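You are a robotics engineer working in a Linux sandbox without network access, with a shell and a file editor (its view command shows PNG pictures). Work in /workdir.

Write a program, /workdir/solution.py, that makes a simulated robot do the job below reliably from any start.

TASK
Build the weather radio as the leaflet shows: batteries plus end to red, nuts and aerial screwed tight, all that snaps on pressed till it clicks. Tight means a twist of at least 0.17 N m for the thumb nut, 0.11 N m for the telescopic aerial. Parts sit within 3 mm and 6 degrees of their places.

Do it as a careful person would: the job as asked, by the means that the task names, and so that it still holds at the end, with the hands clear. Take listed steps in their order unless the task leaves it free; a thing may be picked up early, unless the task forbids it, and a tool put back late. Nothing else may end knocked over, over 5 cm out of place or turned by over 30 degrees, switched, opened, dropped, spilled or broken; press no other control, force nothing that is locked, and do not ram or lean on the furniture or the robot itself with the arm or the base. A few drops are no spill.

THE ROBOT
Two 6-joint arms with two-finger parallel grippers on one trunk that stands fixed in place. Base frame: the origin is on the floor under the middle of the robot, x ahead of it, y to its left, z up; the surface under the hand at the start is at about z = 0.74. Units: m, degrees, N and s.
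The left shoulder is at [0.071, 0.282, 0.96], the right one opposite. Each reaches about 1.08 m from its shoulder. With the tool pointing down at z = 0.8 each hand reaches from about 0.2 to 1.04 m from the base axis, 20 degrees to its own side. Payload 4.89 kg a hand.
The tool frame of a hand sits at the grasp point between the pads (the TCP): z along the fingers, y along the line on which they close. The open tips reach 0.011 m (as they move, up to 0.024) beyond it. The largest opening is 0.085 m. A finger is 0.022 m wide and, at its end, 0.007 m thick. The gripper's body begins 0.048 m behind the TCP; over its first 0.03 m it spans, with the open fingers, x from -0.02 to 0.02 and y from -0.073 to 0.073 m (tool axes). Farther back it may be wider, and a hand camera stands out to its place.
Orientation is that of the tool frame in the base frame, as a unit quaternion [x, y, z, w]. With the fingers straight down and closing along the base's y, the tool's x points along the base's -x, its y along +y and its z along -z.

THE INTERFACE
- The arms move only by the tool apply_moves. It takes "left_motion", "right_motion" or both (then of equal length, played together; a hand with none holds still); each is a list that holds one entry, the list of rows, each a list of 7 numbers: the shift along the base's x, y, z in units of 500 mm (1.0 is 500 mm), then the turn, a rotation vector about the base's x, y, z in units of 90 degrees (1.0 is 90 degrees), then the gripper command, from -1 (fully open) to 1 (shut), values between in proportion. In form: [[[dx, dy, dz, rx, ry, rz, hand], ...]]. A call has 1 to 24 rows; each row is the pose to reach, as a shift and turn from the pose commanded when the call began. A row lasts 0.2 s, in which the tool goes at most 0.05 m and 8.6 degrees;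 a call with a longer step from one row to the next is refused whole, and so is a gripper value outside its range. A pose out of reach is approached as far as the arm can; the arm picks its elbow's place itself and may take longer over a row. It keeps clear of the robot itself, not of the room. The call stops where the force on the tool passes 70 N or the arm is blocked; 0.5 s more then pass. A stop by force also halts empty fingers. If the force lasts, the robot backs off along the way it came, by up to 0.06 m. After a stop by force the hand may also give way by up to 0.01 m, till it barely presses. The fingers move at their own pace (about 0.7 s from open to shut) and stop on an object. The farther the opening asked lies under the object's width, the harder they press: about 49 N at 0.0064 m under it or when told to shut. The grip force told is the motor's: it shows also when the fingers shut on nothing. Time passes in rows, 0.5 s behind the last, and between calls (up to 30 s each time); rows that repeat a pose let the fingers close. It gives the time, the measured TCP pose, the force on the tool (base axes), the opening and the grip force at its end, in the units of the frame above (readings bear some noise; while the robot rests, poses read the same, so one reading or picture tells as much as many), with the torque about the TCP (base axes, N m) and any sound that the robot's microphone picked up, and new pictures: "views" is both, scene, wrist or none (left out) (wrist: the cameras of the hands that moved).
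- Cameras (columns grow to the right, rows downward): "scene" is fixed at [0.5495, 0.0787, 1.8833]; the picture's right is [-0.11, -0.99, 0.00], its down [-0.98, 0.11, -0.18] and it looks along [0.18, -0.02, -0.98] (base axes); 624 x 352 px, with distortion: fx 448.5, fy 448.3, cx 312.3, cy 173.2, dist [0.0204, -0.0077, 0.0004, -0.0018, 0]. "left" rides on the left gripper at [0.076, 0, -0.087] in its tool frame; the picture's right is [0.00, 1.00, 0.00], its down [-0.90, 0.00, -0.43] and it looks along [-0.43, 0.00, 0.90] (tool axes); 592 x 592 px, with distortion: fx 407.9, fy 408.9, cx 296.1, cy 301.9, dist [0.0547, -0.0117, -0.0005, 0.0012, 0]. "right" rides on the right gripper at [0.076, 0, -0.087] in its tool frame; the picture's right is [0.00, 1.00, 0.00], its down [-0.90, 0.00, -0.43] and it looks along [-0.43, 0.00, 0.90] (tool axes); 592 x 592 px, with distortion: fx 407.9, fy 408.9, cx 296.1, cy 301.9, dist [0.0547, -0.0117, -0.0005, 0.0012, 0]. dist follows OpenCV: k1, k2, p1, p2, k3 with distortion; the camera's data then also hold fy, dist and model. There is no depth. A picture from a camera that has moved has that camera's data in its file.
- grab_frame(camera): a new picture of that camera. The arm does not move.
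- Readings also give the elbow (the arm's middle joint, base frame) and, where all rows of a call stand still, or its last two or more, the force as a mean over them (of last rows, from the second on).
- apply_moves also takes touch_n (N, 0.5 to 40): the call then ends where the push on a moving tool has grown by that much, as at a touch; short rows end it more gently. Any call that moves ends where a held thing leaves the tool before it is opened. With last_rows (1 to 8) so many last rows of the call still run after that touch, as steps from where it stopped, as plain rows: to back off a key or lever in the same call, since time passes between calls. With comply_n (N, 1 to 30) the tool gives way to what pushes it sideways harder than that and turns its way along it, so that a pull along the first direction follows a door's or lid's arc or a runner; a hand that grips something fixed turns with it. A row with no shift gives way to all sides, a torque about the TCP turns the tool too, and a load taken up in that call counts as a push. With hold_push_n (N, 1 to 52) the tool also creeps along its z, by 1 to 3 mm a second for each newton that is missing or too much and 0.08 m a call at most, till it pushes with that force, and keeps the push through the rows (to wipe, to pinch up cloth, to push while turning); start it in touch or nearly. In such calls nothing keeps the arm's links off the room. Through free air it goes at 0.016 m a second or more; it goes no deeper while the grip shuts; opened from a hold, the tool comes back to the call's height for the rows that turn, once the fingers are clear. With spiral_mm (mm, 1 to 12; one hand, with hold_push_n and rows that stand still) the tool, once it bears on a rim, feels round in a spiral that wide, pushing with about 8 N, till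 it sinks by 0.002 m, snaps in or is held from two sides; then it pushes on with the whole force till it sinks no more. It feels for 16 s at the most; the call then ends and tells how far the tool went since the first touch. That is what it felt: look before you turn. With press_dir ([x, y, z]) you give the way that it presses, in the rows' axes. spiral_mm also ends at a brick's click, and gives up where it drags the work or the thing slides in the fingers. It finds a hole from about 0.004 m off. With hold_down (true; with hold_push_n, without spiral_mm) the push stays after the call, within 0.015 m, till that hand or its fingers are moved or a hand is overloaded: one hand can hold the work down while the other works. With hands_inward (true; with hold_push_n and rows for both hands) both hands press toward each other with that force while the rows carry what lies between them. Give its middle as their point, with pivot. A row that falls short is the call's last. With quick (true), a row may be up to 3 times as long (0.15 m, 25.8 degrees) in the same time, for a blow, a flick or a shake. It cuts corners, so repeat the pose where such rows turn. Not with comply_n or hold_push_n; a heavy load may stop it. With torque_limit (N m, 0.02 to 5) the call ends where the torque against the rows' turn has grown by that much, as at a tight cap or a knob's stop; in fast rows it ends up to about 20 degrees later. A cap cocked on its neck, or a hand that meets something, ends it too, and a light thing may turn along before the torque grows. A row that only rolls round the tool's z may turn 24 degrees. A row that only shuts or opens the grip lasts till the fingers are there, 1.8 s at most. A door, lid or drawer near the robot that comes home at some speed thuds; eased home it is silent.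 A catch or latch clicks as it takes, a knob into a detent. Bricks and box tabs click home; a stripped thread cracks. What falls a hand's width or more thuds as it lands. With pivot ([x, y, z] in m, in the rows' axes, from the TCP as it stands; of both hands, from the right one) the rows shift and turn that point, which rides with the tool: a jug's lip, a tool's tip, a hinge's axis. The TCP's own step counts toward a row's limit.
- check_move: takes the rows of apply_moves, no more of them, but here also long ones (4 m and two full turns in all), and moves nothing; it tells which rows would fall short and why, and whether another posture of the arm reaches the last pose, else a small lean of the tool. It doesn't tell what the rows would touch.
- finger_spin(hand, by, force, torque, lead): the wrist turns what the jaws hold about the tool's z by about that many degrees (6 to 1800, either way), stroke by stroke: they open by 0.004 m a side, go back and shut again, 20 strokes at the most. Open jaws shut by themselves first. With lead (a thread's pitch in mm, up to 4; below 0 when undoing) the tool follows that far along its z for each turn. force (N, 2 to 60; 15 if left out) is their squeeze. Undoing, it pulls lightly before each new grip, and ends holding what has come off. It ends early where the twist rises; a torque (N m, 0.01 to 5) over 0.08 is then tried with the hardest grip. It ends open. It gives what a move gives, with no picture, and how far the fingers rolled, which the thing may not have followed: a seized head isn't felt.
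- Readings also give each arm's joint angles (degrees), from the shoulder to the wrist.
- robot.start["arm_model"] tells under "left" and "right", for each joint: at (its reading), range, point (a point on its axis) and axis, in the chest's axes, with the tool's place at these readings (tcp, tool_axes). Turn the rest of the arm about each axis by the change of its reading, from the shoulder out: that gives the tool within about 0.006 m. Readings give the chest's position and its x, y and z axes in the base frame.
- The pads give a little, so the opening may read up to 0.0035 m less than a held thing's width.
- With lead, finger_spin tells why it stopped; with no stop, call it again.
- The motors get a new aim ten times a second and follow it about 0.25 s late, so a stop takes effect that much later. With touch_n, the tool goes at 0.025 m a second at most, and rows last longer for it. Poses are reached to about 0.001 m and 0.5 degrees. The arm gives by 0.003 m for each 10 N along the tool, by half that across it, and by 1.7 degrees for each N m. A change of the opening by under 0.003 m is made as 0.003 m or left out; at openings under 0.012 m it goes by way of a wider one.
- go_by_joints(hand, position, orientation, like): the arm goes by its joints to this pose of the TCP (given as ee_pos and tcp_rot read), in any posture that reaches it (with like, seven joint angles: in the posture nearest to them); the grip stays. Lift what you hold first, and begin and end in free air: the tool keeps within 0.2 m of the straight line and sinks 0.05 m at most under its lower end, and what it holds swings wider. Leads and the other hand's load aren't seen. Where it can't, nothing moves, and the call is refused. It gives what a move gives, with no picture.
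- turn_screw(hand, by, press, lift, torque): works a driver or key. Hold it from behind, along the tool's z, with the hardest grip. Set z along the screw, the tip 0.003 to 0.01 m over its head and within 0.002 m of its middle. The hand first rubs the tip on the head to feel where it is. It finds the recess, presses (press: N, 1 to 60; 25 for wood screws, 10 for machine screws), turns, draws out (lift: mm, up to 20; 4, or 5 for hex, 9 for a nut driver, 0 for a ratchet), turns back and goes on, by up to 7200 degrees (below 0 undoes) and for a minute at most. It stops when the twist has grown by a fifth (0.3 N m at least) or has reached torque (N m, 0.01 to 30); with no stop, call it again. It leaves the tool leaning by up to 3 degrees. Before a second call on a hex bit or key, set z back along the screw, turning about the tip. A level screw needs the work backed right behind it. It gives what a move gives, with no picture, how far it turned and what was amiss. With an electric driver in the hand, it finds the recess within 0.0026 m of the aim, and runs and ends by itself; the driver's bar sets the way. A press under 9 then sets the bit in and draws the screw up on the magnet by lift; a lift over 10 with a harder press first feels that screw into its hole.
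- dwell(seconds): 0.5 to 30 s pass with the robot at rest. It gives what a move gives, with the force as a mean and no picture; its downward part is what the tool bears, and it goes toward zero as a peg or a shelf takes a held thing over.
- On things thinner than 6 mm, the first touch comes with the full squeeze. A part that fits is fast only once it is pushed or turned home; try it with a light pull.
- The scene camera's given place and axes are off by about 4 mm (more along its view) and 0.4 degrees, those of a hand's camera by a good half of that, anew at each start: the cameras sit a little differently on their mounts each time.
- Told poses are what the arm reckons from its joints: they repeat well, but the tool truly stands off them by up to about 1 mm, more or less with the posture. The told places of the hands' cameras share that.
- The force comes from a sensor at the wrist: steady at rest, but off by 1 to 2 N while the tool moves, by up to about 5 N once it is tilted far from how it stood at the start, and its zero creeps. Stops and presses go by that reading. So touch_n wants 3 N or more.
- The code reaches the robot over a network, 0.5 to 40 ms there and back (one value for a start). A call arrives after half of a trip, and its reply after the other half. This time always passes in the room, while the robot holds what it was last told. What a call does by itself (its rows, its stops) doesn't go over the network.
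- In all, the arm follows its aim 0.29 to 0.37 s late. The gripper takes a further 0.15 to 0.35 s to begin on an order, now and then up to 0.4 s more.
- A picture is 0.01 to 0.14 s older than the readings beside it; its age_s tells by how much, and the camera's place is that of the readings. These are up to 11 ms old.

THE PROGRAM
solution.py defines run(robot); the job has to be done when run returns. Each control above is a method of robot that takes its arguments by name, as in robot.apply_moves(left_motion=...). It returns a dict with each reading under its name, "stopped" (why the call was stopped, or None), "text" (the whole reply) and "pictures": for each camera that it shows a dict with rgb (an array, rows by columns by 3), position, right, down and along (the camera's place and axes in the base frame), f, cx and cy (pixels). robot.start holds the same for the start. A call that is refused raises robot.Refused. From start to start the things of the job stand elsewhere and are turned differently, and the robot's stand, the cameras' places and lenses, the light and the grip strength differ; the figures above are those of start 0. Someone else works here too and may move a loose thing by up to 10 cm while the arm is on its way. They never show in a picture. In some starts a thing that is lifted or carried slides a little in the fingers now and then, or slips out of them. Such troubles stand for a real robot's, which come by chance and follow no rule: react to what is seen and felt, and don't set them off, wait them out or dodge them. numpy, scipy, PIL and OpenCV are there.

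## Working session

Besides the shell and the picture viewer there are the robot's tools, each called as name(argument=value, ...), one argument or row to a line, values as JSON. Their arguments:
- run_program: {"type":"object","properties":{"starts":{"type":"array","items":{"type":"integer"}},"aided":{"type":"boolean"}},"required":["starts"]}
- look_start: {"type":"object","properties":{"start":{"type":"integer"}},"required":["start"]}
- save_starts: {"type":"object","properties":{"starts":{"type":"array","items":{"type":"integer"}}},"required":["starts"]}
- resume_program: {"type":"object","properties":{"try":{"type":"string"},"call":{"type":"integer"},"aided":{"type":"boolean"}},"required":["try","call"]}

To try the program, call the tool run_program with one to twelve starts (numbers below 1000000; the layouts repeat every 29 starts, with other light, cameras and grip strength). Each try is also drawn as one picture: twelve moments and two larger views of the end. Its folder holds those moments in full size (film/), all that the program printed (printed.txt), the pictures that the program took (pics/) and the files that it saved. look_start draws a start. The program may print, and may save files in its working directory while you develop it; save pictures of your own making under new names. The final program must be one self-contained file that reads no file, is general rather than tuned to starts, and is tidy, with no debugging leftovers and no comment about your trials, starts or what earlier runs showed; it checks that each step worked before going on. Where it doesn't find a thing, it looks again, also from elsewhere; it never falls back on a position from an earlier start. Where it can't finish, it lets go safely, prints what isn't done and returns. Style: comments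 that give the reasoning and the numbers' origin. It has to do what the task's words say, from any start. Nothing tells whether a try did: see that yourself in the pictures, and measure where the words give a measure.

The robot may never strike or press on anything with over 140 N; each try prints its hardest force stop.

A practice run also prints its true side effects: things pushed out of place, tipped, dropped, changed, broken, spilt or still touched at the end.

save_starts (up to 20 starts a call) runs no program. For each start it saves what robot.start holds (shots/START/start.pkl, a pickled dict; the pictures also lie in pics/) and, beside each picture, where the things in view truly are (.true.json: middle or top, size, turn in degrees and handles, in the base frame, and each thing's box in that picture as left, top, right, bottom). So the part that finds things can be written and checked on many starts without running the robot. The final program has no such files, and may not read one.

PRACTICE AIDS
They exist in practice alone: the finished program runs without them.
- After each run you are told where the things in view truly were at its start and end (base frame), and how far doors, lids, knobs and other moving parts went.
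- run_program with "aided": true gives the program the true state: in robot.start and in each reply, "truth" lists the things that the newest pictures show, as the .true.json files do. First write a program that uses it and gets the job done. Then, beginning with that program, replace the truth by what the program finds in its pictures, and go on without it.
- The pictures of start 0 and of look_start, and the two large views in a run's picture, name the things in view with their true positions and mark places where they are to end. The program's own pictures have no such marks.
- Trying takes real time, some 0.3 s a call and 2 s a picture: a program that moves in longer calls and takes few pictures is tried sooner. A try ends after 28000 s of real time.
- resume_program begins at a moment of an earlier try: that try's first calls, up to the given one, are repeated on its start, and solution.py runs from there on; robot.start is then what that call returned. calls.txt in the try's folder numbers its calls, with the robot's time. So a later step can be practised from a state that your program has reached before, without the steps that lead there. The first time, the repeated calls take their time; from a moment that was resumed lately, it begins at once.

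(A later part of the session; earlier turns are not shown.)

```bash
cd /workdir; cat src/d_parts.py src/e_arm.py src/f_kinds.py
```

```text
# ---------------------------------------------------------------------------------------------
# The kit, as measured on close-up pictures. The chassis' x points to its battery bay.
# ---------------------------------------------------------------------------------------------

NUT_STUDS, AERIAL_STUD, LAMP = [(-122, -11), (45, -13)], (-122, 62), (45, -58)
SHAFTS, DYNAMO_AT, CELL_ROWS = [(-95, -46), (-52, -46), (-2, -46)], (20, 36), (-43.2, 0, 43.2)

CHASSIS = Shape(
    box(0, 0, 0, 2, 200, 100, 'black'), box(0, 0, 2, 6, 279, 159, 'orange'), box(64, 0, 6, 41.5, 4, 154, 'orange'),
    *[box(0, s * 78.5, 2, 41.5, 280, 3, 'orange') for s in (-1, 1)],
    *[box(s * 138.5, 0, 2, 41.5, 3, 160, 'orange') for s in (-1, 1)],
    disc(-90, 25, 6, 20, 20, 'black', 16), disc(*LAMP, 6, 42, 9, 'black', 5),
    *[disc(*at, 6, 42, 7, 'black') for at in NUT_STUDS + [AERIAL_STUD]],
    *[disc(*at, 42, 57, 3, 'steel') for at in NUT_STUDS + [AERIAL_STUD]],
    *[disc(x, -46, 6, 18, 8, 'black') for x in (-74, -28)], *[disc(x, -46, 18, 27, 2, 'steel') for x in (-74, -28)],
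    *[box(x, -46, 6, 18, 6, 36, 'black') for x in (-106, 10)],
    *[box(20, 36 + s * 22.75, 6, 12, 49, 3.5, 'black') for s in (-1, 1)],
    *[box(20 + s * 22.75, 36, 6, 12, 3.5, 49, 'black') for s in (-1, 1)],
    *[box(-34.3, y, 6, 21.5, 17, 6, 'black') for y in (8, 60)],
    *[box(-34.3 + s * 7.1, y, 21.5, 30, 2.5, 6, 'black') for y in (8, 60) for s in (-1, 1)],
    *[box(-34.3, y, 6, 29, 9.5, 2.5, 'black') for y in (-1.5, 69.7)],
    *[solid for y in CELL_ROWS for solid in (
        box(102, y, 6, 13.7, 40, 32, 'black'), box(130, y, 6, 34.4, 4, 17.5, 'red'),
        box(73.7, y, 6, 34.4, 4, 17.5, 'black'),
        *[box(102 + a * 17, y + b * 15, 13.7, 25.5, 5.5, 2.5, 'black') for a in (-1, 1) for b in (-1, 1)])],
    spacing=2)
PANEL = Shape(
    box(-38.5, 0, 0, 4, 203, 160, 'cream'), box(-38.2, 22, 17.5, 28, 12, 78, 'black'),
    *[box(-38.2, y, 4, 17.5, 11, 10, 'black') for y in (-12, 56)],
    disc(*LAMP, 4, 9.5, 11.5, 'black', 8.5), disc(*LAMP, 4, 4.1, 8.5, 'hole'),
    *[disc(*at, 4, 4.1, 3.4, 'hole') for at in NUT_STUDS], disc(*AERIAL_STUD, 4, 4.1, 4.3, 'hole'),
    *[disc(*at, 4, 4.1, 5.1, 'hole') for at in SHAFTS + [DYNAMO_AT]],
    disc(-90, 25, 4, 4.1, 26, 'hole'), spacing=2)
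BOARD = Shape(
    box(0, 0, 0, 4, 128, 42, 'green'), box(46, 0, 4, 21, 28, 28, 'steel'), box(-25, -14.5, 4, 6, 18, 7, 'black'),
    *[box(x, 0, 4, 21, 18, 18, 'steel') for x in (-47, -4)], *[disc(x, 0, 21, 41, 2.8, 'brass') for x in (-47, -4, 46)],
    *[disc(x, y, 4, 13.7, 3.3, colour)
      for x, y, colour in ((-30, 14, 'blue'), (-20, 14, 'blue'), (25, 14, 'copper'), (16, -14, 'black'))])
SPEAKER = Shape(disc(0, 0, 0, 15, 15, 'black'), disc(0, 0, 15, 22, 19, 'steel'), disc(0, 0, 22, 32.6, 27, 'steel'),
                disc(0, 0, 32.6, 32.8, 24.3, 'black'))
DYNAMO = Shape(box(0, 0, 0, 20, 39.6, 39.6, 'blue'), disc(0, 0, 20, 32, 17, 'steel'), disc(0, 0, 32, 53, 3, 'steel'))
ROD = Shape(disc(0, 0, -33, 33, 5, 'black'), disc(0, 0, -15, 15, 7.8, 'copper'))
BATTERY = Shape(disc(0, 0, -25, 11.8, 12.8, 'purple'), disc(0, 0, 11.8, 23, 12.8, 'white'), disc(0, 0, 23, 25, 3.3, 'steel'))
LID = Shape(box(0, 0, 5, 9, 75, 160, 'orange'), box(0, 0, 9, 24, 10, 50, 'orange'),
            *[box(s * 33, 0, 0, 5, 3, 150, 'orange') for s in (-1, 1)])
NUT = Shape(disc(0, 0, 0, 14.5, 12.5, 'brass'))
SMALL_KNOB = Shape(disc(0, 0, 0, 16, 10.9, 'black'))
TUNING_KNOB = Shape(disc(0, 0, 0, 16, 16.9, 'teal'))
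CRANK = Shape(disc(0, 0, 0, 16.5, 11, 'black'), box(18, 0, 0, 5.8, 30, 10, 'black'), disc(27.7, 0, 5.8, 26.3, 5.6, 'yellow'))
BULB = Shape(disc(0, 0, 0, 12, 4.5, 'steel'), disc(0, 0, 12, 29, 7, 'glass'), disc(0, 0, 29, 33.5, 4.8, 'glass'), spacing=1)
CAP = Shape(disc(0, 0, 0, 23, 14.9, 'red'), disc(0, 0, 23, 27.5, 12.3, 'red'))
AERIAL = Shape(disc(0, 0, 0, 34, 9, 'black'), disc(0, 0, 34, 112, 3.5, 'top'), disc(0, 0, 112, 126, 2.6, 'top'),
               disc(0, 0, 126, 134, 4.4, 'steel'))

STAND = Shape(box(0, 0, 0, 8, 150, 50, 'wood'), disc(19, 0, 8, 20, 9, 'wood', 5.5), disc(19, 0, 8, 8.1, 5.5, 'hole'),
              *[box(x, 0, 8, 24, 6, 20, 'wood') for x in (-65, -13)], spacing=2)
TRAY = Shape(box(0, 0, 0, 4, 152, 75, 'grey'),
             *[box(s * x, 0, 4, 8, 3, 40, 'grey') for x in (10, 41.5, 61.5) for s in (-1, 1)], spacing=2)

# ---------------------------------------------------------------------------------------------
# The arms
# ---------------------------------------------------------------------------------------------

# Link lengths and offsets, read off robot.start["arm_model"].
UPPER_ARM, FOREARM, WRIST_ASIDE, WRIST_AHEAD, WRIST_TO_TCP = 0.425, 0.392, 0.134, 0.1, 0.242
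FULL_OPENING = 0.085
FINGERS_DOWN = spin(Y, 180)
HOVER, LOOK = 0.045, 0.08                     # a part waits so high over its seat; a hand looks from so far back


def tool_turn(heading=0.0, lean=0.0, roll=0.0):
    """Fingers down, swung by lean towards the heading, and rolled about their own axis (degrees)."""
    return spin(Z, heading) @ spin(Y, -lean) @ FINGERS_DOWN @ spin(Z, roll)


def tip_reach(opening):
    """How far the tips lie beyond the TCP: they swing on 57 mm links, from 11 mm open to 24 mm shut."""
    return np.sqrt(0.0572 ** 2 - (opening / 2 - 0.0049) ** 2) - 0.0325


@functools.lru_cache(maxsize=256)
def hand_spheres(opening):
    """The hand as rows (x, y, z, radius) in the tool frame, from its pictures by the other hand."""
    y, tip = opening / 2 / MM, tip_reach(opening) / MM
    finger = [(x, y + 3.5, tip - up, 3.5) for x in (-7.5, -2.5, 2.5, 7.5) for up in np.arange(3.5, 38, 5)]
    finger += [(x, y + 7, tip - up, 6) for x in (-2.5, 2.5) for up in (11, 17, 23, 29, 35)]
    finger += [(x, y + out, tip - up, 10) for x in (-6, 6) for out, up in ((9, 47), (24, 52))]
    finger += [(x, (y + 24) * (1 - s) + (52 + y / 3) * s, (tip - 52) * (1 - s) - (70 + y / 3) * s, 13)
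               for x in (-8, 8) for s in (0.33, 0.66, 1)]
    body = [(0, side, -70, 22) for side in (-22, 0, 22)] + [(0, 0, -up, 43) for up in (125, 165, 205)]
    body += [(80, 0, -103, 26), (52, 0, -118, 12), (-42, 0, -97, 22), (-42, 0, -114, 22)]    # camera, plug
    return np.array(finger + [(x, -y, z, r) for x, y, z, r in finger] + body) * MM


def finger_shape(opening):
    """What of its own hand a camera sees, in the tool frame."""
    y, tip = opening / 2 / MM, tip_reach(opening) / MM
    return Shape(box(0, 0, -100, -49, 32, 80, 'black'), *[solid for s in (-1, 1) for solid in (
        box(0, s * (y + 3.5), tip - 38, tip, 22, 7, 'black'),
        box(0, s * (y + 7), tip - 40, tip - 5, 15, 12, 'black'),
        box(0, s * (y + 16), tip - 58, tip - 37, 30, 34, 'black'),
        box(0, s * (y / 2 + 34), -90, tip - 50, 40, 56, 'black'))], spacing=200)


class Mishap(Exception):
    """A step didn't go as planned; look again and try anew."""


class Arm:
    def __init__(self, robot, side):
        self.robot, self.side, self.out = robot, side, 1 if side == 'left' else -1
        self.base = np.add(robot.start['chest position'], robot.start['arm_model'][side]['point'][0])
        self.mount_error = np.eye(4)
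        self.top_colour = None
        self.asked = FULL_OPENING
        self.load = self.in_hand = self.width = None            # what it holds, its pose in the tool frame, its width
        self.first_sight = None                                 # how that looked before it could slide
        self.heard = ''
        self.home = pose((0.45, 0.45 * self.out, 1.05)) @ FINGERS_DOWN         # in front of the top, out of the way
        self.read(robot.start)

    def read(self, reply):
        side = self.side
        self.T = pose(reply[side + '_ee_pos'], Rotation.from_quat(reply[side + '_tcp_rot']).as_matrix())
        self.force, self.opening = np.array(reply[side + '_force']), reply[side + '_grip_width']
        self.stopped, self.pictures = reply['stopped'] or '', reply.get('pictures')
        self.heard += ''.join(line for line in reply['text'].splitlines() if line.startswith('heard'))
        if self.load and ('left the tool' in self.stopped or self.opening < self.width / 2):
            load, self.load = self.load, None
            load.lost = load.fallen = True
            raise Mishap(f'the {load.kind.name} slipped out of the fingers')
        if self.load:
            self.load.T = self.T @ self.in_hand

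    def solve(self, T):
        """Joint angles (rad) for tool poses with the elbow up, and the reach to spare (< 0: can't)."""
        x, y, z = T[..., :3, 0], T[..., :3, 1], T[..., :3, 2]
        wrist = T[..., :3, 3] - WRIST_TO_TCP * z - self.base
        heading = np.arctan2(wrist[..., 1], wrist[..., 0]) + self.out * np.arcsin(
            np.minimum(WRIST_ASIDE / np.hypot(wrist[..., 0], wrist[..., 1]), 1))
        ahead = np.stack([np.cos(heading), np.sin(heading), 0 * heading], -1)
        hinge = np.cross(Z, ahead)
        link = unit(np.cross(z, hinge))
        u, v = ((wrist - WRIST_AHEAD * link) * ahead).sum(-1), (wrist - WRIST_AHEAD * link)[..., 2]
        elbow = np.arccos(np.clip((u * u + v * v - UPPER_ARM ** 2 - FOREARM ** 2) / (2 * UPPER_ARM * FOREARM), -1, 1))
        shoulder = np.arctan2(u, v) - np.arctan2(FOREARM * np.sin(elbow), UPPER_ARM + FOREARM * np.cos(elbow))
        pitch = np.arctan2(link[..., 2], (link * ahead).sum(-1))
        aside = np.arcsin(np.clip((z * hinge).sum(-1), -1, 1))
        roll = np.arctan2(-(y * link).sum(-1), -(x * link).sum(-1))
        # The roll joint ends at 175 degrees, and the wrist is singular when the tool points along the hinges.
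        allowed = (np.abs(roll) < np.radians(170)) & (np.abs(aside) < np.radians(65)) & (np.abs(pitch) < 1.6)
        spare = np.where(allowed, UPPER_ARM + FOREARM - np.hypot(u, v), -1.0)
        return np.stack([heading, shoulder, elbow, pitch, aside, roll], -1), spare

    def reaches(self, T, spare=0.003):
        return self.solve(T)[1] > spare

    def posture(self, joints):
        """The tool's pose at these joint angles, and the forearm and wrist as spheres."""
        heading, shoulder, elbow, pitch, aside, roll = joints
        ahead = np.array([np.cos(heading), np.sin(heading), 0])
        hinge = np.array([-ahead[1], ahead[0], 0])
        along = np.sin(shoulder + elbow) * ahead + np.cos(shoulder + elbow) * Z
        end = self.base + UPPER_ARM * (np.sin(shoulder) * ahead + np.cos(shoulder) * Z) + FOREARM * along
        bend = end - self.out * WRIST_ASIDE * hinge
        link, down = np.cos(pitch) * ahead + np.sin(pitch) * Z, np.sin(pitch) * ahead - np.cos(pitch) * Z
        z = np.sin(aside) * hinge + np.cos(aside) * down
        across = np.cos(aside) * hinge - np.sin(aside) * down
        x, y = -np.cos(roll) * link - np.sin(roll) * across, np.cos(roll) * across - np.sin(roll) * link
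        wrist = bend + WRIST_AHEAD * link
        centres = [end - s * along for s in (0, 0.08, 0.16, 0.24)] + [(end + bend) / 2, bend, bend - 0.03 * link, wrist]
        return pose(wrist + WRIST_TO_TCP * z, np.c_[x, y, z]), np.c_[centres, np.full(len(centres), 0.062)]

    def spheres(self, T, opening):
        hand = hand_spheres(opening)
        return np.r_[np.c_[carry(T, hand[:, :3]), hand[:, 3]], self.posture(self.solve(T)[0])[1]]

    def sweep(self, A, B):
        """Tool poses on the straight way in joint space from A to B, within the limits of a row."""
        a, b = self.solve(A)[0], self.solve(B)[0]
        rows = max(1, int(np.abs(b - a).max() / 0.3))
        while True:
            way = [self.posture(a + (b - a) * s)[0] for s in np.linspace(0, 1, rows + 1)]
            over = max(max(np.linalg.norm(Q[:3, 3] - P[:3, 3]) / 0.045, np.linalg.norm(turn_between(P, Q)) / 8)
                       for P, Q in zip(way, way[1:]))
            if over <= 1:
                return way[1:-1] + [B]
            rows = int(rows * over) + 1

    @staticmethod
    def line(A, B, step=0.04):
        """Tool poses on the straight line from A to B."""
        shift, turn = B[:3, 3] - A[:3, 3], turn_between(A, B)
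        rows = int(max(np.linalg.norm(shift) / step, np.linalg.norm(turn) / 8)) + 1
        return [twisted(A, np.r_[shift, np.radians(turn)] * k / rows, A[:3, 3]) for k in range(1, rows + 1)]

    def follow(self, way, **options):
        """Runs through the poses, 24 rows a call; True unless it was stopped."""
        grip = float(np.clip(1 - 2 * self.asked / FULL_OPENING, -1, 1))
        for first in range(0, len(way), 24):
            rows = [[*map(float, (T[:3, 3] - self.T[:3, 3]) / 0.5), *map(float, turn_between(self.T, T) / 90), grip]
                    for T in way[first:first + 24]]
            self.read(self.robot.apply_moves(**{self.side + '_motion': [rows]}, **options))
            if self.stopped:
                return False
        return True

    def move(self, T, step=0.04, **options):
        return self.follow(self.line(self.T, T, step), **options)

    def set_fingers(self, opening):
        self.asked = min(opening, FULL_OPENING)
        self.follow([self.T])

    def push(self, force, **options):
        """Bears straight down with a force for a good second."""
        self.follow([self.T] * 6, hold_push_n=force, press_dir=[0, 0, -1], **options)

    def ease(self, rest):
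        """Takes back a push that has been added to the force at rest; the arm gives some 2200 N/m."""
        for _ in range(4):
            if self.force[2] - rest[2] < 2:
                break
            self.move(raised(self.T, (self.force[2] - rest[2]) / 2200))

    def let_go(self, opening):
        self.load = None
        self.set_fingers(opening)
        self.move(backed(self.T, LOOK), 0.016)

    def feel(self, T):
        """Goes slowly towards a pose till something is touched; True if it was."""
        return not self.move(T, 0.003, touch_n=4)

    def twirl(self, degrees, torque):
        """Screws what is between the fingers onto its stud, of 1 mm pitch. Returns how far the fingers rolled."""
        reply = self.robot.finger_spin(hand=self.side, by=degrees, force=15, torque=torque, lead=1.0)
        self.read(reply)
        self.asked = self.opening
        return abs(reply['fingers rolled'])


# ---------------------------------------------------------------------------------------------
# Kinds of things, and the ways to hold them
# ---------------------------------------------------------------------------------------------

UPRIGHT, LYING = np.eye(4), spin(Y, 90)
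ON_EDGE = spin(Y, 10) @ spin(X, 90)           # the crank on its side: its hub is 5.4 mm thicker than its handle
LEANS = (0, 15, -15, 30, -30, 45)             # above 0 the camera is on top; underneath it soon meets the top

# The tool's pose in the thing's frame, and how much worse the grip is than the best one for that thing.
Grip = collections.namedtuple('Grip', 'tool width cost', defaults=[0])


def grips(at, width, below, headings=(0,), leans=LEANS, rest=UPRIGHT, cost=0):
    """Grips on a resting thing that close across each heading, on a point and a width in mm. The pads reach
    below that point by so much. They are 22 mm wide, so the more they lean, the more it is their corner that holds."""
    found = []
    for heading, lean in itertools.product(headings, leans):
        a = np.radians(lean)
        tip = mm(11 * np.sign(lean) * (np.cos(a) - 1 + abs(lean) / 45), 0, 11 * abs(np.sin(a)) - below)
        tool = pose(carry(rest, np.multiply(at, MM))) @ spin(Z, heading) @ tip @ tool_turn(0, lean, 180)
        found.append(Grip(inverse(rest) @ backed(tool, tip_reach(width * MM)), width * MM, cost))
    return found


class Kind:
    """fold: how many turns about its own z leave it alike. rests: how it can lie on the top."""

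    def __init__(self, name, shape, grips=(), fold=1, rests=(UPRIGHT,), reversible=False, count=1):
        self.name, self.shape, self.grips, self.count = name, shape, grips, count
        self.symmetries = np.array([spin(Z, 360 * k / fold) @ flip for k in range(fold)
                                    for flip in (UPRIGHT, spin(X, 180))[:1 + reversible]])
        self.rests = [pose(-carry(R, shape.middle) * (1, 1, 0) - carry(R, shape.corners)[..., 2].min() * Z) @ R
                      for R in rests]

    def headings(self, rest, step):
        """The turns about the vertical in which a rest looks different."""
        fold = ((rest @ self.symmetries @ inverse(rest))[:, 2, 2] > 0.999).sum()
        return np.arange(0, 360 / fold - 1e-6, max(step, 15 * (fold > 4)))


ROUND, BOTH_WAYS, ACROSS = 24, (0, 180), (90, -90)
WALL_GRIPS = [grip for s in (-1, 1) for at, headings in (
    *[((x, s * 78.5, 36), BOTH_WAYS) for x in (-50, -10, 30)], *[((s * 138.5, y, 36), ACROSS) for y in (-22, 22)])
    for grip in grips(at, 3, 10, headings, (0, 15))]

# Large and striking things come first: what they explain can't be taken for a smaller thing.
KINDS = {kind.name: kind for kind in (
    Kind('chassis', CHASSIS, WALL_GRIPS),
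    # Held the first way round, the panel lets the camera see past its edge.
    Kind('panel', PANEL, grips((-38.2, 22, 22.5), 12, 9, (90,)) + grips((-38.2, 22, 22.5), 12, 9, (-90,), cost=0.8)),
    Kind('lid', LID, grips((0, 0, 17), 10, 5.7, (90,)) + grips((0, 0, 17), 50, 5.7, cost=0.2)
         + [grip for y in (55, -55) for grip in grips((0, y, 7), 75, 5, (90,), cost=1)], 2),
    Kind('stand', STAND),
    Kind('tray', TRAY, fold=2),
    Kind('tuner board', BOARD, grips((-4, 0, 13), 18, 6.5, BOTH_WAYS + ACROSS) + grips((46, 0, 13), 28, 6.5, BOTH_WAYS)),
    Kind('loudspeaker', SPEAKER, grips((0, 0, 27), 53.6, 9.3), ROUND),
    Kind('dynamo', DYNAMO, grips((0, 0, 16), 40, 6.5), 4),
    Kind('ferrite rod', ROD, grips((0, 0, 0), 15.5, 5, rest=LYING) + grips((0, 0, 0), 66, 5, (90,), rest=LYING, cost=0.4),
         ROUND, [LYING], reversible=True),
    Kind('battery', BATTERY, grips((0, 0, 0), 25, 6.2, BOTH_WAYS, rest=LYING)
         + grips((0, 0, 0), 50, 9, ACROSS, rest=LYING, cost=0.4), ROUND, [LYING], count=3),
    Kind('tuning knob', TUNING_KNOB, grips((0, 0, 9), 33.6, 6), ROUND),
    Kind('cap', CAP, grips((0, 0, 17), 29.5, 6), ROUND),
    Kind('crank', CRANK, grips((0, 0, 9.5), 22, 6, BOTH_WAYS, (0, 15, -15))
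         + grips((11.2, 1.9, 17), 43.5, 9, ACROSS, rest=ON_EDGE) + grips((0, 0, 8.2), 16.5, 7, BOTH_WAYS, rest=ON_EDGE),
         rests=[ON_EDGE, UPRIGHT]),
    Kind('thumb nut', NUT, grips((0, 0, 8.5), 24.8, 5.2), ROUND, count=2),
    Kind('small knob', SMALL_KNOB, grips((0, 0, 9), 22, 6), ROUND, count=2),
    Kind('aerial', AERIAL, grips((0, 0, 95), 8, 11, leans=(0, 15, 30)), ROUND),
    # Taken near its tip and leaning towards its base, the lying bulb can be turned upright in the same grip.
    Kind('bulb', BULB, grips((0, 0, 29.5), 13.6, 6, leans=(-23, -45), rest=LYING)
         + grips((0, 0, 20), 13.6, 5, BOTH_WAYS, rest=LYING) + grips((0, 0, 16.7), 33.5, 5.5, ACROSS, rest=LYING, cost=0.6),
         ROUND, [LYING]))}


class Thing:
    def __init__(self, kind, T):
        self.kind, self.shape, self.T = kind, kind.shape, T
        self.seat = None                      # its pose in the chassis, once it is there
        self.lost = False                     # it isn't where it was last seen
        self.fallen = self.clicked = False

    @property
    def middle(self):
        return carry(self.T, self.shape.middle)


class Step:
    """A part's way into the chassis. seat: its pose there when it is let go (mm), which may lie so much too high
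    by slack. push: the force to seat it in the grip (N). top: where to press on it for a click, in its own frame."""

    def __init__(self, name, seat, slack=1.5, push=6, top=None, twist=None, steepest=20):
        self.kind, self.seat, self.slack, self.push = KINDS[name], seat, slack * MM, push
        self.top, self.twist, self.steepest = top, twist, steepest

    def holds(self, T):
        """Whether a part at this pose in the chassis is in the seat; a round one's own turn is known to 7.5 degrees."""
        shift = carry(T, self.kind.shape.middle) - carry(self.seat, self.kind.shape.middle)
        turn = min(np.linalg.norm(turn_between(self.seat @ alike, T)) for alike in self.kind.symmetries)
        return np.linalg.norm(shift[:2]) < 0.003 and -0.009 < shift[2] < self.slack + 0.0015 and turn < 9


# The leaflet's order. The batteries' own z is their plus end; it goes to the red contacts at the chassis' +x.
STEPS = [
    Step('dynamo', mm(*DYNAMO_AT, 6)),
    Step('loudspeaker', mm(-90, 25, 6)),
    Step('tuner board', mm(-48, -46, 18)),
    Step('ferrite rod', mm(-34.3, 34, 26.5) @ spin(Z, 90) @ LYING),
    *[Step('battery', mm(102, y, 26.7) @ LYING, slack=9, push=17, top=12.8) for y in CELL_ROWS],
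    Step('panel', mm(0, 0, 42)),
    Step('lid', mm(101.5, 0, 37.5), slack=6, push=20, top=24, steepest=35),
    *[Step('thumb nut', mm(*at, 51.8), twist=0.17) for at in NUT_STUDS],
    Step('tuning knob', mm(*SHAFTS[2], 48.5), top=16),
    *[Step('small knob', mm(*at, 48.5), top=16) for at in SHAFTS[:2]],
    Step('crank', mm(*DYNAMO_AT, 48), top=16.5),
    Step('bulb', mm(*LAMP, 39), push=0, top=25.5, steepest=70),
    Step('cap', mm(*LAMP, 46), top=26),
    Step('aerial', mm(*AERIAL_STUD, 49.3), twist=0.11)]
```

```bash
cd /workdir; cat src/g_find.py src/h_bench.py src/i_plan.py
```

```text
# ---------------------------------------------------------------------------------------------
# Finding things
# ---------------------------------------------------------------------------------------------

class Grid:
    """Square cells on a level plane; a row holds one y."""

    def __init__(self, low, high, cell):
        self.origin, self.cell = np.array(low[:2], float), cell
        self.size = tuple(int(n) + 1 for n in (np.array(high[:2]) - self.origin) / cell)

    def points(self, z):
        rows, columns = np.indices(self.size[::-1])
        return np.dstack([self.origin[0] + self.cell * columns, self.origin[1] + self.cell * rows, 0 * rows + z])

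    def index(self, points):
        at = np.clip(np.round((points[..., :2] - self.origin) / self.cell).astype(int), 0, np.subtract(self.size, 1))
        return at[..., 1], at[..., 0]


def stencils(shape, rest, cell):
    """A resting shape seen from straight above: (colour, height, mask) for each colour that shows low down,
    and the mask of a band around it."""
    gap = 0.003 + 0.08 * shape.radius                     # large things have wide shadows
    half = int((shape.radius + gap + 0.008) / cell)
    grid = Grid([-half * cell] * 2, [(half + 0.5) * cell] * 2, cell)
    eye = 30 * Z
    depth, solid = shape.cast(carry(inverse(rest), eye), unit(grid.points(0).reshape(-1, 3) - eye) @ rest[:3, :3])
    tint = np.where(depth < np.inf, shape.tint[solid], -1).reshape(grid.size)
    height = carry(rest, shape.centre)[solid, 2].reshape(grid.size)
    masks = [(t, np.median(height[tint == t]), tint == t) for t in np.unique(tint) if t > TINT['top']]
    outside = cv2.distanceTransform(np.uint8(tint < 0), cv2.DIST_L2, 3) * cell
    return ([m for m in masks if m[2].sum() > 0.035 * (tint >= 0).sum() and m[1] < 0.06],
            (outside > gap) & (outside < gap + 0.007))


def guesses(views, explained, kind, rest, low, high, level, allowed):
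    """Allowed poses between two corners where a resting thing would account for the colours that are not yet
    explained, with nothing strange around it: (merit, pose) each."""
    grid = Grid(low, high, max(0.002, kind.shape.radius / 30))
    masks, band = stencils(kind.shape, rest, grid.cell)
    layers = []
    for tint, z, mask in masks:
        seen = sum(view.flattened(1, grid, level + z) for view in views)
        like = sum(view.flattened(view.likeness(tint) * (1 - 0.8 * known), grid, level + z)
                   for view, known in zip(views, explained))
        layers.append(((like + 0.03) / (seen + 0.2), np.float32(mask) / mask.sum(), 1 / len(masks)))
    # The thing's own flanks hide part of the band, so each cell of it counts as the best view shows it.
    z = level + min(0.02, carry(rest, kind.shape.middle)[2])
    clear = np.max([view.flattened(known, grid, z) for view, known in zip(views, explained)], 0)
    clear[sum(view.flattened(1, grid, z) for view in views) < 0.5] = 0.6
    layers.append((clear, np.float32(band) / band.sum(), 0.5))
    found, points, middle = [], grid.points(level), (len(band) - 1) / 2
    headings = kind.headings(rest, np.clip(0.5 / kind.shape.radius, 5, 15))
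    for half in np.array_split(headings, 1 + (headings[-1] > 180)):         # ends can look much alike
        merits = np.ones((len(half), *clear.shape), np.float32)
        for merit, heading in zip(merits, half):
            M = cv2.getRotationMatrix2D((middle, middle), -float(heading), 1)
            for like, mask, power in layers:
                merit *= np.maximum(cv2.filter2D(like, -1, cv2.warpAffine(mask, M, mask.shape)), 1e-4) ** power
        best = merits.max(0) * allowed(points)
        for _ in range(3):
            row, column = map(int, np.unravel_index(best.argmax(), best.shape))
            heading = half[merits[:, row, column].argmax()]
            found.append((best[row, column] ** (2 / 3), pose(points[row, column]) @ spin(Z, heading) @ rest))
            cv2.circle(best, (column, row), int(max(0.015, 0.4 * kind.shape.radius) / grid.cell), 0, -1)
    return found


FLAT = [0.01, 0.01, 1e-4, 1e-4, 1e-4, 0.2]            # leeway of a thing that rests on something level
ASKEW = [0.008, 0.008, 0.006, 0.2, 0.2, 0.2]          # and of one that may lie on an edge or a rib


def find(views, kind, bodies, low, high, rests, levels, allowed, leeway=FLAT):
    """The likeliest pose of a thing of a kind, besides the bodies known, and its merit (0 to 1)."""
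    explained = [view.explained(bodies) for view in views]
    found = [guess for rest in rests for level in levels
             for guess in guesses(views, explained, kind, rest, low, high, level, allowed)]
    best = (0.0, None)
    for merit, T in sorted(found, key=lambda guess: -guess[0])[:8 * len(levels)]:
        if merit > best[0]:
            near = neighbours(bodies, kind.shape, T)
            T, share = fit(views, kind.shape, T, leeway, near, (int(7 + 90 * kind.shape.radius), 8, 5, 3), 200)
            if merit * share > best[0]:
                best = (merit * share, T)
    return best


def neighbours(bodies, shape, T, within=0.04):
    """The bodies close enough to a shape to hide part of it or to show behind it."""
    middle = carry(T, shape.middle)[None]
    return [(other, at) for other, at in bodies if other.distance(carry(inverse(at), middle))[0] < shape.radius + within]


def top_bounds(views):
    """The corners of the part of the work top that holds the kit: its front and left edge as seen, and behind and
    to the right as far as the views go. The floor can look like the top, but the top's edge lies between them."""
    grid = Grid((0.4, -0.7), (1.2, 0.75), 0.004)
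    labels = ndimage.label(np.any([ndimage.binary_erosion(view.flattened(view.plain, grid, TABLE) > 0.9) for view in views], 0))[0]
    top = labels == 1 + np.bincount(labels.ravel())[1:].argmax()
    front = np.percentile(top.argmax(1)[top.sum(1) > 20], 15) - 2
    left = len(top) + 1 - np.percentile(top[::-1].argmax(0)[top.sum(0) > 20], 15)
    return grid.origin + (front * grid.cell, 0), np.array([1.2, grid.origin[1] + left * grid.cell])


# ---------------------------------------------------------------------------------------------
# The work top: what is where, and how much room there is
# ---------------------------------------------------------------------------------------------

AMPLE = 0.03                                  # room beyond this isn't worked out
SURE = 0.25                                   # things score 0.3 to 0.85, look-alikes mostly under 0.2


class Bench:
    def __init__(self):
        self.things = []
        self.grid = Grid((0.4, -0.8), (1.35, 0.7), 0.007)
        self.low = self.high = self.on_top = None
        self.carved = False
        self.foreign = np.zeros(self.grid.size[::-1], bool)
        self.heights = self.grid.cell * np.arange(56)
        # Till the top has been seen, all of it counts as high as the tallest thing of the kit, the aerial on its stand.
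        self.clutter = np.maximum(self.heights - 0.145, 0)[:, None, None] + self.foreign

    def measure(self, views):
        self.low, self.high = top_bounds(views)
        points = self.grid.points(TABLE)[..., :2]
        self.on_top = ((points > self.low + 0.012) & (points < (9, self.high[1] - 0.012))).all(2)

    def one(self, name):
        return next((thing for thing in self.things if thing.kind.name == name), None)

    def bodies(self, *but):
        return [(thing.shape, thing.T) for thing in self.things if thing not in but]

    def radio(self):
        """The chassis and all that is in it."""
        return [thing for thing in self.things if thing.seat is not None]

    def place_radio(self, T):
        for thing in self.radio():
            thing.T = T @ thing.seat

    def allowed(self, *but):
        """Tells for points whether a thing can lie there on the top: not in a foreign patch, nor under a large part."""
        large = [(t.shape, t.T) for t in self.things if t.kind.name in ('chassis', 'panel', 'lid') and t not in but]
        free = ~self.foreign & ~self.footprint(large)
        return lambda points: free[self.grid.index(points)]

    def carve(self, views):
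        """Marks all else that stands on the top: whatever rises from cells that show neither the bare top nor
        a known thing, as high as no view passes over it. Patches wider than any part, such as the leaflet
        with its drawings of the parts, are foreign and never searched."""
        known = [view.bare | (cv2.dilate(np.uint8(view.painted(self.bodies()) != TINT['top']),
                                         np.ones((25, 25), np.uint8))[::2, ::2] > 0) for view in views]
        layers = [self.on_top]
        for z in self.heights:
            solid = layers[-1] & (sum(view.flattened(k, self.grid, TABLE + z) for view, k in zip(views, known)) < 0.5)
            solid &= z < 0.28                                                 # the leaflet's board is the highest thing
            layers.append(ndimage.binary_opening(solid, np.ones((3, 3))))     # rims of shadows are thinner
        self.carved = True
        self.foreign = ndimage.binary_dilation(ndimage.binary_opening(layers[1], np.ones((11, 11))), np.ones((7, 7)))
        self.clutter = ndimage.distance_transform_edt(~np.array(layers[1:])) * self.grid.cell

    def strays(self):
        """The places of small patches of clutter amid the kit, which may be parts that weren't recognised."""
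        labels, count = ndimage.label((self.clutter[0] == 0) & ~self.foreign)
        places = [self.grid.points(TABLE)[labels == 1 + i].mean(0) for i in range(count)]
        return [at for at in places if at[0] < 1.1 and abs(at[1]) < 0.5]

    def add(self, thing):
        """Takes in a thing that may have counted as clutter so far."""
        self.things.append(thing)
        if self.carved:
            own = ndimage.binary_dilation(self.footprint([(thing.shape, thing.T)]), iterations=3) & ~self.foreign
            if (self.clutter[0][own] == 0).any():
                self.clutter = ndimage.distance_transform_edt((self.clutter > 0) | own) * self.grid.cell

    def leeway(self, thing):
        """A thing that reaches over another one may lie on it, or half on it."""
        if thing.kind.name in ('chassis', 'aerial'):
            return FLAT
        own = ndimage.binary_erosion(self.footprint([(thing.shape, thing.T)]))
        return ASKEW if thing.fallen or (own & self.footprint(self.bodies(thing))).any() else FLAT

    def room(self, spheres, *but):
        """How far each sphere (x, y, z, radius) is from everything on the top."""
        centres, radius = spheres[..., :3].reshape(-1, 3), spheres[..., 3].ravel()
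        layer = np.clip(np.round((centres[:, 2] - TABLE) / self.grid.cell).astype(int), 0, len(self.clutter) - 1)
        room = np.minimum(self.clutter[(layer, *self.grid.index(centres))] - radius, AMPLE)
        for shape, T in self.bodies(*but):
            near = np.flatnonzero(np.linalg.norm(centres - carry(T, shape.middle), axis=1) - radius < shape.radius + AMPLE)
            if len(near):
                room[near] = np.minimum(room[near], shape.distance(carry(inverse(T), centres[near])) - radius[near])
        return room.reshape(spheres.shape[:-1])

    def footprint(self, bodies):
        cells = np.zeros(self.foreign.shape, np.uint8)
        for shape, T in bodies:
            rows, columns = self.grid.index(carry(T, shape.corners).reshape(-1, 3))
            cv2.fillConvexPoly(cells, cv2.convexHull(np.int32(np.c_[columns, rows])), 1)
        return cells > 0

    def floor_room(self, bodies):
        """For each cell, how far it is from the bodies, the clutter and the top's edges."""
        return np.minimum(ndimage.distance_transform_edt(self.on_top & ~self.footprint(bodies)) * self.grid.cell,
                          self.clutter[0])

    def spots(self, thing, towards, keep_free=()):
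        """Free poses in which a thing can be put down, in every rest and heading, on the way to a point."""
        room = np.float32(self.floor_room(self.bodies(thing) + list(keep_free)))
        points, found = self.grid.points(TABLE), []
        detour = sum(np.linalg.norm(points - end, axis=2) for end in (thing.middle, towards))
        detour += 3 * np.maximum(points[..., 0] - 0.78, 0)                   # leaning grips need reach to spare
        n = int(thing.shape.radius / self.grid.cell) + 1
        row, column = np.array(room.shape) // 2
        for rest in thing.kind.rests:
            for heading in thing.kind.headings(rest, 30):
                turned = spin(Z, heading) @ rest
                cells = self.footprint([(thing.shape, pose(points[row, column]) @ turned)])
                around = cv2.erode(room, np.uint8(cells[row - n:row + n + 1, column - n:column + n + 1]))
                merit = np.where(around > 0.016, np.minimum(around, 0.05) - 0.06 * detour, -9.0)
                for _ in range(4):
                    best = np.unravel_index(merit.argmax(), merit.shape)
                    if merit[best] > -9:
                        found.append(pose(points[best]) @ turned)
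                    merit[np.linalg.norm(points - points[best], axis=2) < 0.12] = -9
        return found


# ---------------------------------------------------------------------------------------------
# Planning grips and ways
# ---------------------------------------------------------------------------------------------

GAPS = (0.022, 0.014, 0.008)                  # how much wider than a thing the fingers open, if there is room
LIFT, STEEPEST = 0.03, 70                     # a part is first lifted straight up so far; a hand leans so far at most
HANDLING = 1.5                                # the cost of one more pick, in the units of strain()

Hold = collections.namedtuple('Hold', 'cost arm grip tool opening')


def strain(arm, tools, lift, steepest):
    """How awkward tool poses are (inf: the hand can't come to them, or can't lift from them). Fingers straight down
    cost nothing, a lean of 40 degrees costs 1, and so do pads that stand 12 degrees out of level."""
    joints, spare = arm.solve(tools)
    for other in (raised(tools, lift), backed(tools, LOOK)):
        spare = np.minimum(spare, arm.solve(other)[1])
    lean, tilt = np.degrees(np.arccos(np.clip(-tools[..., 2, 2], -1, 1))), np.degrees(np.arcsin(tools[..., 2, 1].clip(-1, 1)))
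    cost = (lean / 40) ** 2 + (tilt / 12) ** 2 + (joints[..., 5] / 5) ** 4 + 0.3 * np.exp(-np.abs(spare) / 0.008)
    cost += 5 * np.minimum(tools[..., 1, 3] * arm.out, 0) ** 2               # the other arm's side is its own
    return np.where((spare > 0.003) & (lean < steepest) & (np.abs(tilt) < 20), cost, np.inf)


def tightness(bench, arm, thing, T, tool, width, gaps=GAPS):
    """How tight it is for a hand that comes along its fingers and shuts them on a thing at a pose, as a cost
    (inf: there is no room), and how far the fingers are best opened."""
    best = (np.inf, None)
    shut = arm.spheres(tool, width)
    if (shut[:, 2] - shut[:, 3]).min() > TABLE + 0.5 * MM and bench.room(shut, thing).min() > 0.5 * MM:
        for gap in gaps:
            opening, cost = min(width + gap, FULL_OPENING), 10 * (gaps[0] - gap)
            if cost < best[0]:
                coming = np.repeat(arm.spheres(tool, opening)[None], 5, 0)
                coming[..., :3] -= np.outer(np.linspace(0, 1, 5) ** 1.5 * LOOK, tool[:3, 2])[:, None]
                room = bench.room(coming, thing).min()
                own = (thing.shape.distance(carry(inverse(T), coming[0, :, :3])) - coming[0, :, 3]).min()
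                if min(room, own) > 0.5 * MM:
                    best = min(best, (cost + 0.6 * max(0, 1 - room / 0.008), opening))
    return best


def best_hold(bench, arm, thing, T, grip, lift=LIFT, steepest=STEEPEST, symmetries=None, gaps=GAPS):
    """The best of the alike ways for an arm to have a grip on a thing at a pose; it costs inf if there is none."""
    tools = T @ (thing.kind.symmetries if symmetries is None else symmetries) @ grip.tool
    costs = strain(arm, tools, lift, steepest) + grip.cost
    best = Hold(np.inf, arm, grip, None, None)
    for i in np.argsort(costs):
        if costs[i] < best.cost:
            cost, opening = tightness(bench, arm, thing, T, tools[i], grip.width, gaps)
            if costs[i] + cost < best.cost:
                best = Hold(costs[i] + cost, arm, grip, tools[i], opening)
    return best


def plan(bench, arms, thing, goals, spots=(), lift=LIFT, steepest=STEEPEST):
    """The cheapest way to bring a thing to one of the goals, if need be by way of spots where it changes hands
    or grips: a list of (hold to take it, pose to bring it to, hold there), or None. It is a shortest path
    between poses and grips; only the links on the best path so far are checked for room."""
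    poses = [thing.T, *goals, *spots]
    limits = np.array([(LIFT, STEEPEST)] + [(lift, steepest)] * len(goals) + [(LIFT, STEEPEST)] * len(spots))
    ways = list(itertools.product(arms, thing.kind.grips))
    alike = np.array(poses)[:, None] @ thing.kind.symmetries
    costs = np.array([strain(arm, alike @ grip.tool, LIFT, limits[:, 1:]).min(1) + grip.cost for arm, grip in ways]).T
    holds, n = {}, len(poses)
    while goals:
        graph = np.full((n + len(ways),) * 2, np.inf)
        graph[:n, n:] = costs + HANDLING / 2
        total, before = csgraph.dijkstra(csgraph.csgraph_from_dense(graph, null_value=np.inf), directed=False,
                                         indices=0, return_predecessors=True)
        path = [1 + int(total[1:1 + len(goals)].argmin())]
        if total[path[0]] == np.inf:
            return None
        while path[0]:
            path.insert(0, before[path[0]])
        links = [(min(pair), max(pair) - n) for pair in zip(path, path[1:])]
        unchecked = [link for link in links if link not in holds]
        if not unchecked:
            return [(holds[take], poses[put[0]], holds[put]) for take, put in zip(links[::2], links[1::2])]
        for p, w in unchecked:
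            holds[p, w] = best_hold(bench, ways[w][0], thing, poses[p], ways[w][1], *limits[p])
            costs[p, w] = holds[p, w].cost
    return None


def plan_seating(bench, arms, thing, step):
    """Looks for spots only if no single grip does it at a low cost."""
    seat = bench.one('chassis').T @ step.seat
    legs = plan(bench, arms, thing, [seat], (), HOVER, step.steepest)
    if legs and legs[0][0].cost + legs[0][2].cost < HANDLING:
        return legs
    return plan(bench, arms, thing, [seat], bench.spots(thing, seat[:3, 3]), HOVER, step.steepest)


def route(bench, arm, goal):
    """Ways that lead the hand and its load to a pose, each to be ended before the next: the lowest arch
    that keeps 15 mm from everything, or near its ends as much as these allow. None if there is none."""
    def spheres(T):
        load = carry(T @ arm.in_hand, arm.load.shape.block) if arm.load else np.zeros((0, 3))
        return np.r_[arm.spheres(T, max(arm.opening, arm.asked)), np.c_[load, np.zeros(len(load))]]

    def over(T, level):
        """The pose lifted till its lowest point is on a level, and drawn in as far as the arm's reach asks."""
        lowest = (spheres(T)[:, 2] - spheres(T)[:, 3]).min()
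        T, inward = raised(T, max(0, level - lowest)), pose(0.005 * unit((arm.base - T[:3, 3]) * (1, 1, 0)))
        for _ in range(40):
            if arm.reaches(T):
                break
            T = inward @ T
        return T

    # A thing may have been moved since it was last seen, so longer ways keep above all loose parts.
    far = np.linalg.norm(goal[:2, 3] - arm.T[:2, 3]) > 0.05
    for level in TABLE + np.array([0, 0.06, 0.08, 0.1, 0.13, 0.16, 0.2, 0.25, 0.3])[int(far):]:
        stops = [arm.T, over(arm.T, level), over(goal, level), goal]
        if not all(arm.reaches(T, 0) for T in stops[1:]):
            continue
        ways = [arm.sweep(A, B) for A, B in zip(stops, stops[1:]) if not np.allclose(A, B, atol=1e-5)]
        rows = np.array([spheres(T) for T in [arm.T] + sum(ways, [])])
        rows = np.concatenate([np.linspace(a, b, 4, endpoint=False) for a, b in zip(rows, rows[1:])] + [rows[-1:]])
        room = np.minimum(bench.room(rows, arm.load), rows[..., 2] - rows[..., 3] - TABLE)
        needed = np.min([room[end] + 0.15 * np.linalg.norm((rows - rows[end])[..., :2], axis=2) for end in (0, -1)], 0)
        if (room >= np.minimum(0.015, 0.6 * needed - MM)).all():
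            return ways
    return None


def within_reach(arms, chassis, spare):
    """Whether each seat of chassis poses can be worked on from straight above, as screwing and pressing need."""
    tcp = np.array([step.seat[:3, 3] + (step.kind.grips[0].tool[2, 3] * step.seat[2, 2] + HOVER + 0.01) * Z for step in STEPS])
    tools = np.tile(FINGERS_DOWN, (len(chassis), len(tcp), 1, 1))
    tools[..., :3, 3] = np.array([carry(T, tcp) for T in chassis])
    return np.any([arm.reaches(tools, spare) for arm in arms], 0).all(1)


def plan_chassis(bench, arms):
    """The nearest place within reach to slide the chassis to: its poses on the way, and the parts in that way."""
    chassis = bench.one('chassis')
    twists = np.array([(-x, y, 0, 0, 0, np.radians(turn)) for x in np.arange(0, 0.25, 0.01)
                       for y in np.arange(-0.2, 0.21, 0.02) for turn in (0, -12, 12, -24, 24, -45, 45)])
    effort = np.linalg.norm(twists * (1, 1, 0, 0, 0, 0.2), axis=1)
    good = within_reach(arms, [twisted(chassis.T, twist, chassis.middle) for twist in twists], 0.006)
    loose = [thing for thing in bench.things if thing.kind.grips and thing.seat is None and thing.kind.name != 'aerial']
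    free = bench.on_top & (bench.clutter[0] > 0.012) & ~ndimage.binary_dilation(
        bench.footprint(bench.bodies(*bench.radio(), *loose)), iterations=2)
    # The fingers need 2 cm between a part and the chassis' wall.
    margins = [ndimage.distance_transform_edt(~bench.footprint([(t.shape, t.T)])) * bench.grid.cell < 0.02 for t in loose]
    under = bench.footprint([(chassis.shape, chassis.T)])
    best = (np.inf, None, None)
    for i in np.argsort(effort):
        if good[i] and effort[i] < best[0]:
            way = [twisted(chassis.T, twists[i] * s, chassis.middle) for s in np.linspace(0, 1, 5)]
            swept = bench.footprint([(chassis.shape, T) for T in way]) & ~under
            blocking = [thing for thing, margin in zip(loose, margins) if (margin & swept).any()]
            cost = effort[i] + sum(0.05 + 25 * thing.shape.radius ** 2 for thing in blocking)
            if cost < best[0] and free[swept].all():
                best = (cost, way, blocking)
    return best[1:]
```

```bash
cd /workdir; cat src/j_eyes.py
```

```text
# ---------------------------------------------------------------------------------------------
# Getting about and looking
# ---------------------------------------------------------------------------------------------

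EYE = np.array([0.076, 0, -0.087])            # the hand camera's place in the tool frame
GAZE = spin(Y, -13.5)[:3, 2]                  # and the middle of what it sees beside the fingers
PRESENT = 0.4                                 # close up, a thing in its place shows more of its edges than this
DRIFT = [0.003, 0.003, 1e-4, 1e-4, 1e-4, 0.02]            # leeway of the radio from one step to the next
BETWEEN_PADS = [0.004, 0.0005, 0.004, 0.02, 0.15, 0.02]   # and of a load, along the tool's axes
SLIDES = [(7, 0, 0), (-7, 0, 0), (0, 7, 0), (0, 0, 15), (0, 0, -15)]      # where else to seek a load: mm, mm, degrees

# Points on the top for each arm to look at; together the views cover all that the arms can reach.
SURVEY = {'left': [(0.7, 0.36), (0.98, 0.36), (0.98, 0.1), (0.7, 0.1)],
          'right': [(0.7, -0.4), (0.9, -0.64), (0.98, -0.4), (0.98, -0.14), (0.7, -0.14)]}


def gap(A, B, shape):
    """How far a shape's corners lie apart at two poses, at most."""
    return np.linalg.norm(carry(A, shape.corners) - carry(B, shape.corners), axis=2).max()


class Looker:
    """Keeps the bench up to date with what the hand cameras see."""

    def __init__(self, robot):
        self.bench = Bench()
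        self.arms = [Arm(robot, side) for side in ('left', 'right')]
        self.searches = 0

    @property
    def chassis(self):
        return self.bench.one('chassis')

    def go(self, arm, goal):
        ways = route(self.bench, arm, goal)
        if ways is None:
            raise Mishap(f'the {arm.side} hand has no free way')
        if not all(arm.follow(way) for way in ways) or np.linalg.norm((arm.T - goal)[:3, 3]) > 0.01:
            raise Mishap(f'the {arm.side} hand was held up on its way')

    def park(self, arm):
        if np.linalg.norm((arm.T - arm.home)[:3, 3]) > 0.01:
            self.go(arm, arm.home)

    def travel(self, arm, goal):
        """Only one arm is over the top at a time, so they can't meet or hide things from each other."""
        self.park(self.arms[arm is self.arms[0]])
        self.go(arm, goal)

    def look(self, arm):
        arm.follow([arm.T], views='wrist')                # the still row lets the arm come to rest
        return View(arm.pictures[arm.side], arm, self.bench)

    def viewpoint(self, arm, target, distance, lean, roll):
        """A free pose to see a point from, as near to the wish as the arm's reach allows; None if there is none."""
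        heading = np.degrees(np.arctan2(*(target - arm.base)[1::-1]))
        for farther, steeper in itertools.product((0, 0.05, 0.1, 0.15), range(lean, 50, 5)):
            turn = tool_turn(heading, steeper, roll * arm.out)
            T = pose(target - carry(turn, EYE + (distance + farther) * GAZE)) @ turn
            if arm.reaches(T) and self.bench.room(arm.spheres(T, FULL_OPENING)).min() > 0.015:
                return T
        return None

    def look_at(self, arm, target, distance, lean=0, roll=0):
        """A list of the view of a point, empty if the arm can't get one."""
        arm.asked = FULL_OPENING
        T = self.viewpoint(arm, target, distance, lean, roll)
        if T is None or route(self.bench, arm, T) is None:
            return []
        self.travel(arm, T)
        return [self.look(arm)]

    def survey(self):
        """Rolled by 150 degrees, the camera stands out beyond the hand, and its arm casts no shadow on what it sees."""
        views = []
        for arm in self.arms:
            own = [view for at in SURVEY[arm.side] for view in self.look_at(arm, np.r_[at, TABLE], 0.38, 15, 150)]
            arm.top_colour = np.median([view.patches[0][1] for view in own], 0)
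            views += own
        return views

    def discover(self, kind, views, low, high, rests):
        """Takes in the likeliest thing of a kind between two corners, if it is likely enough."""
        bench, level = self.bench, TABLE
        if kind.name == 'aerial' and bench.one('stand'):
            middle, level = bench.one('stand').middle, TABLE + 0.008
            low, high = middle - 0.1, middle + 0.1
        merit, T = find(views, kind, bench.bodies(), low, high, rests, [level], bench.allowed())
        if merit < SURE:
            return None
        thing = Thing(kind, T)
        if bench.leeway(thing) is ASKEW:
            self.refit(thing, views)
        bench.add(thing)
        return thing

    def take_stock(self):
        """Finds the kit, and from three more views of the chassis each, how the cameras sit on the hands."""
        bench = self.bench
        views = self.survey()
        bench.measure(views)
        for kind in KINDS.values():
            if kind.name == 'loudspeaker':                # the drawings on the leaflet could pass for small parts
                bench.carve(views)
            for _ in range(kind.count):
                self.discover(kind, views, bench.low - 0.01, bench.high + 0.01, kind.rests[:1])
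            if kind.name == 'chassis':
                chassis = self.chassis or self.search(kind)
                closer = [view for arm in self.arms[::-1] for wish in ((0.27, 15, 90), (0.27, 0, 0), (0.22, 15, -90))
                          for view in self.look_at(arm, chassis.middle, *wish)]
                chassis.T, chassis.seat = calibrate(views + closer, self.arms, chassis.shape, chassis.T), np.eye(4)
        bench.carve(views + closer)

    def search(self, kind, near=()):
        """Looks for a thing of a kind where it was last, then at whatever wasn't recognised, then everywhere.
        Each search looks from another side, as a gleam can spoil a view."""
        self.searches += 1
        everywhere = [np.r_[x, y, TABLE] for y in np.arange(self.bench.high[1] - 0.1, -0.6, -0.2) for x in (0.7, 0.92)]
        for at in [*near, *self.bench.strays(), *everywhere]:
            arm = self.arms[int(at[1] < 0)]
            views = self.look_at(arm, np.r_[at[:2], TABLE], 0.3, 0, (150, 0, -100)[self.searches % 3])
            thing = views and self.discover(kind, views, at - 0.16, at + 0.16, kind.rests)
            if thing:
                return thing
        raise Mishap(f'no {kind.name} was found')

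    def trace(self, thing):
        """Finds a thing that has fallen, from two sides, since it may lie at any height and tilt."""
        bench, at = self.bench, thing.middle
        arm = min(self.arms, key=lambda arm: np.linalg.norm(arm.T[:3, 3] - at))
        views = [view for roll in (-80, 80) for view in self.look_at(arm, np.r_[at[:2], TABLE + 0.02], 0.28, 0, roll)]
        levels = TABLE + np.array([0.003, 0.025, 0.046])
        merit, T = find(views, thing.kind, bench.bodies(), at - 0.15, at + 0.15, thing.kind.rests, levels,
                        bench.allowed(*bench.things), ASKEW) if views else (0, None)
        if merit < SURE:
            return None
        thing.T, thing.lost = T, False
        self.refit(thing, views)
        bench.add(thing)
        return thing

    def fetch(self, kind):
        """The loose things of a kind; lost ones are sought first, as they may lie in the way."""
        for thing in [thing for thing in self.bench.things if thing.lost]:
            self.bench.things.remove(thing)
            if not (thing.fallen and self.trace(thing)):
                self.search(thing.kind, [thing.middle])
        return [thing for thing in self.bench.things if thing.kind is kind and thing.seat is None] or [self.search(kind)]

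    def refit(self, thing, views, leeway=None):
        """Fits a thing to views, and returns the share of its edges that they show. A battery is tried both ways."""
        others = neighbours(self.bench.bodies(thing), thing.shape, thing.T)
        leeway = leeway or self.bench.leeway(thing)
        starts = [thing.T] + [thing.T @ spin(X, 180)] * (thing.kind.name == 'battery' and thing.seat is None)
        if leeway is ASKEW:
            starts += [raised(T, 0.005) for T in starts]
        T, share = max((fit(views, thing.shape, T, leeway, others) for T in starts), key=lambda found: found[1])
        if share >= PRESENT:
            thing.T = T
        return share

    def confirm(self, thing, views):
        """Makes sure from close views that a thing lies as planned."""
        before = thing.T
        if self.refit(thing, views) < PRESENT:
            thing.lost = thing.seat is None
            raise Mishap(f'the {thing.kind.name} is not where it was')
        if gap(before, thing.T, thing.shape) > 0.008:
            raise Mishap(f'the {thing.kind.name} lies otherwise than planned')

    def follow_radio(self, views):
        """Pushes shift the radio by a millimetre or two, so it is fitted anew in each view of it."""
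        if self.refit(self.chassis, views, DRIFT) < PRESENT:
            raise Mishap('the radio is not where it was')
        self.bench.place_radio(self.chassis.T)

    def sight_load(self, arm, view, in_hand):
        """Fits the load in the tool frame. It can slide and swing between the pads, but not move across them."""
        others = [(finger_shape(arm.opening), arm.T)]
        T, share = fit([view], arm.load.shape, arm.T @ in_hand, BETWEEN_PADS, others, (14, 9, 5, 3, 3), axes=arm.T[:3, :3])
        return inverse(arm.T) @ T, share

    def follow_load(self, arm, view):
        """Compares the load's pose in the fingers with that seen before the lift; what the fit errs by drops out."""
        nominal, first, first_share = arm.first_sight
        seen, share = self.sight_load(arm, view, first)
        if share < 0.8 * first_share:
            slides = [mm(x, 0, z) @ spin(Y, swing) @ first for x, z, swing in SLIDES]
            seen, share = max([(seen, share)] + [self.sight_load(arm, view, T) for T in slides], key=lambda found: found[1])
        if share < 0.5 * first_share:
            raise Mishap(f'the {arm.load.kind.name} has shifted in the fingers')
        arm.in_hand = seen @ inverse(first) @ nominal if gap(seen, first, arm.load.shape) > 1.2 * MM else nominal
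        arm.load.T = arm.T @ arm.in_hand
```

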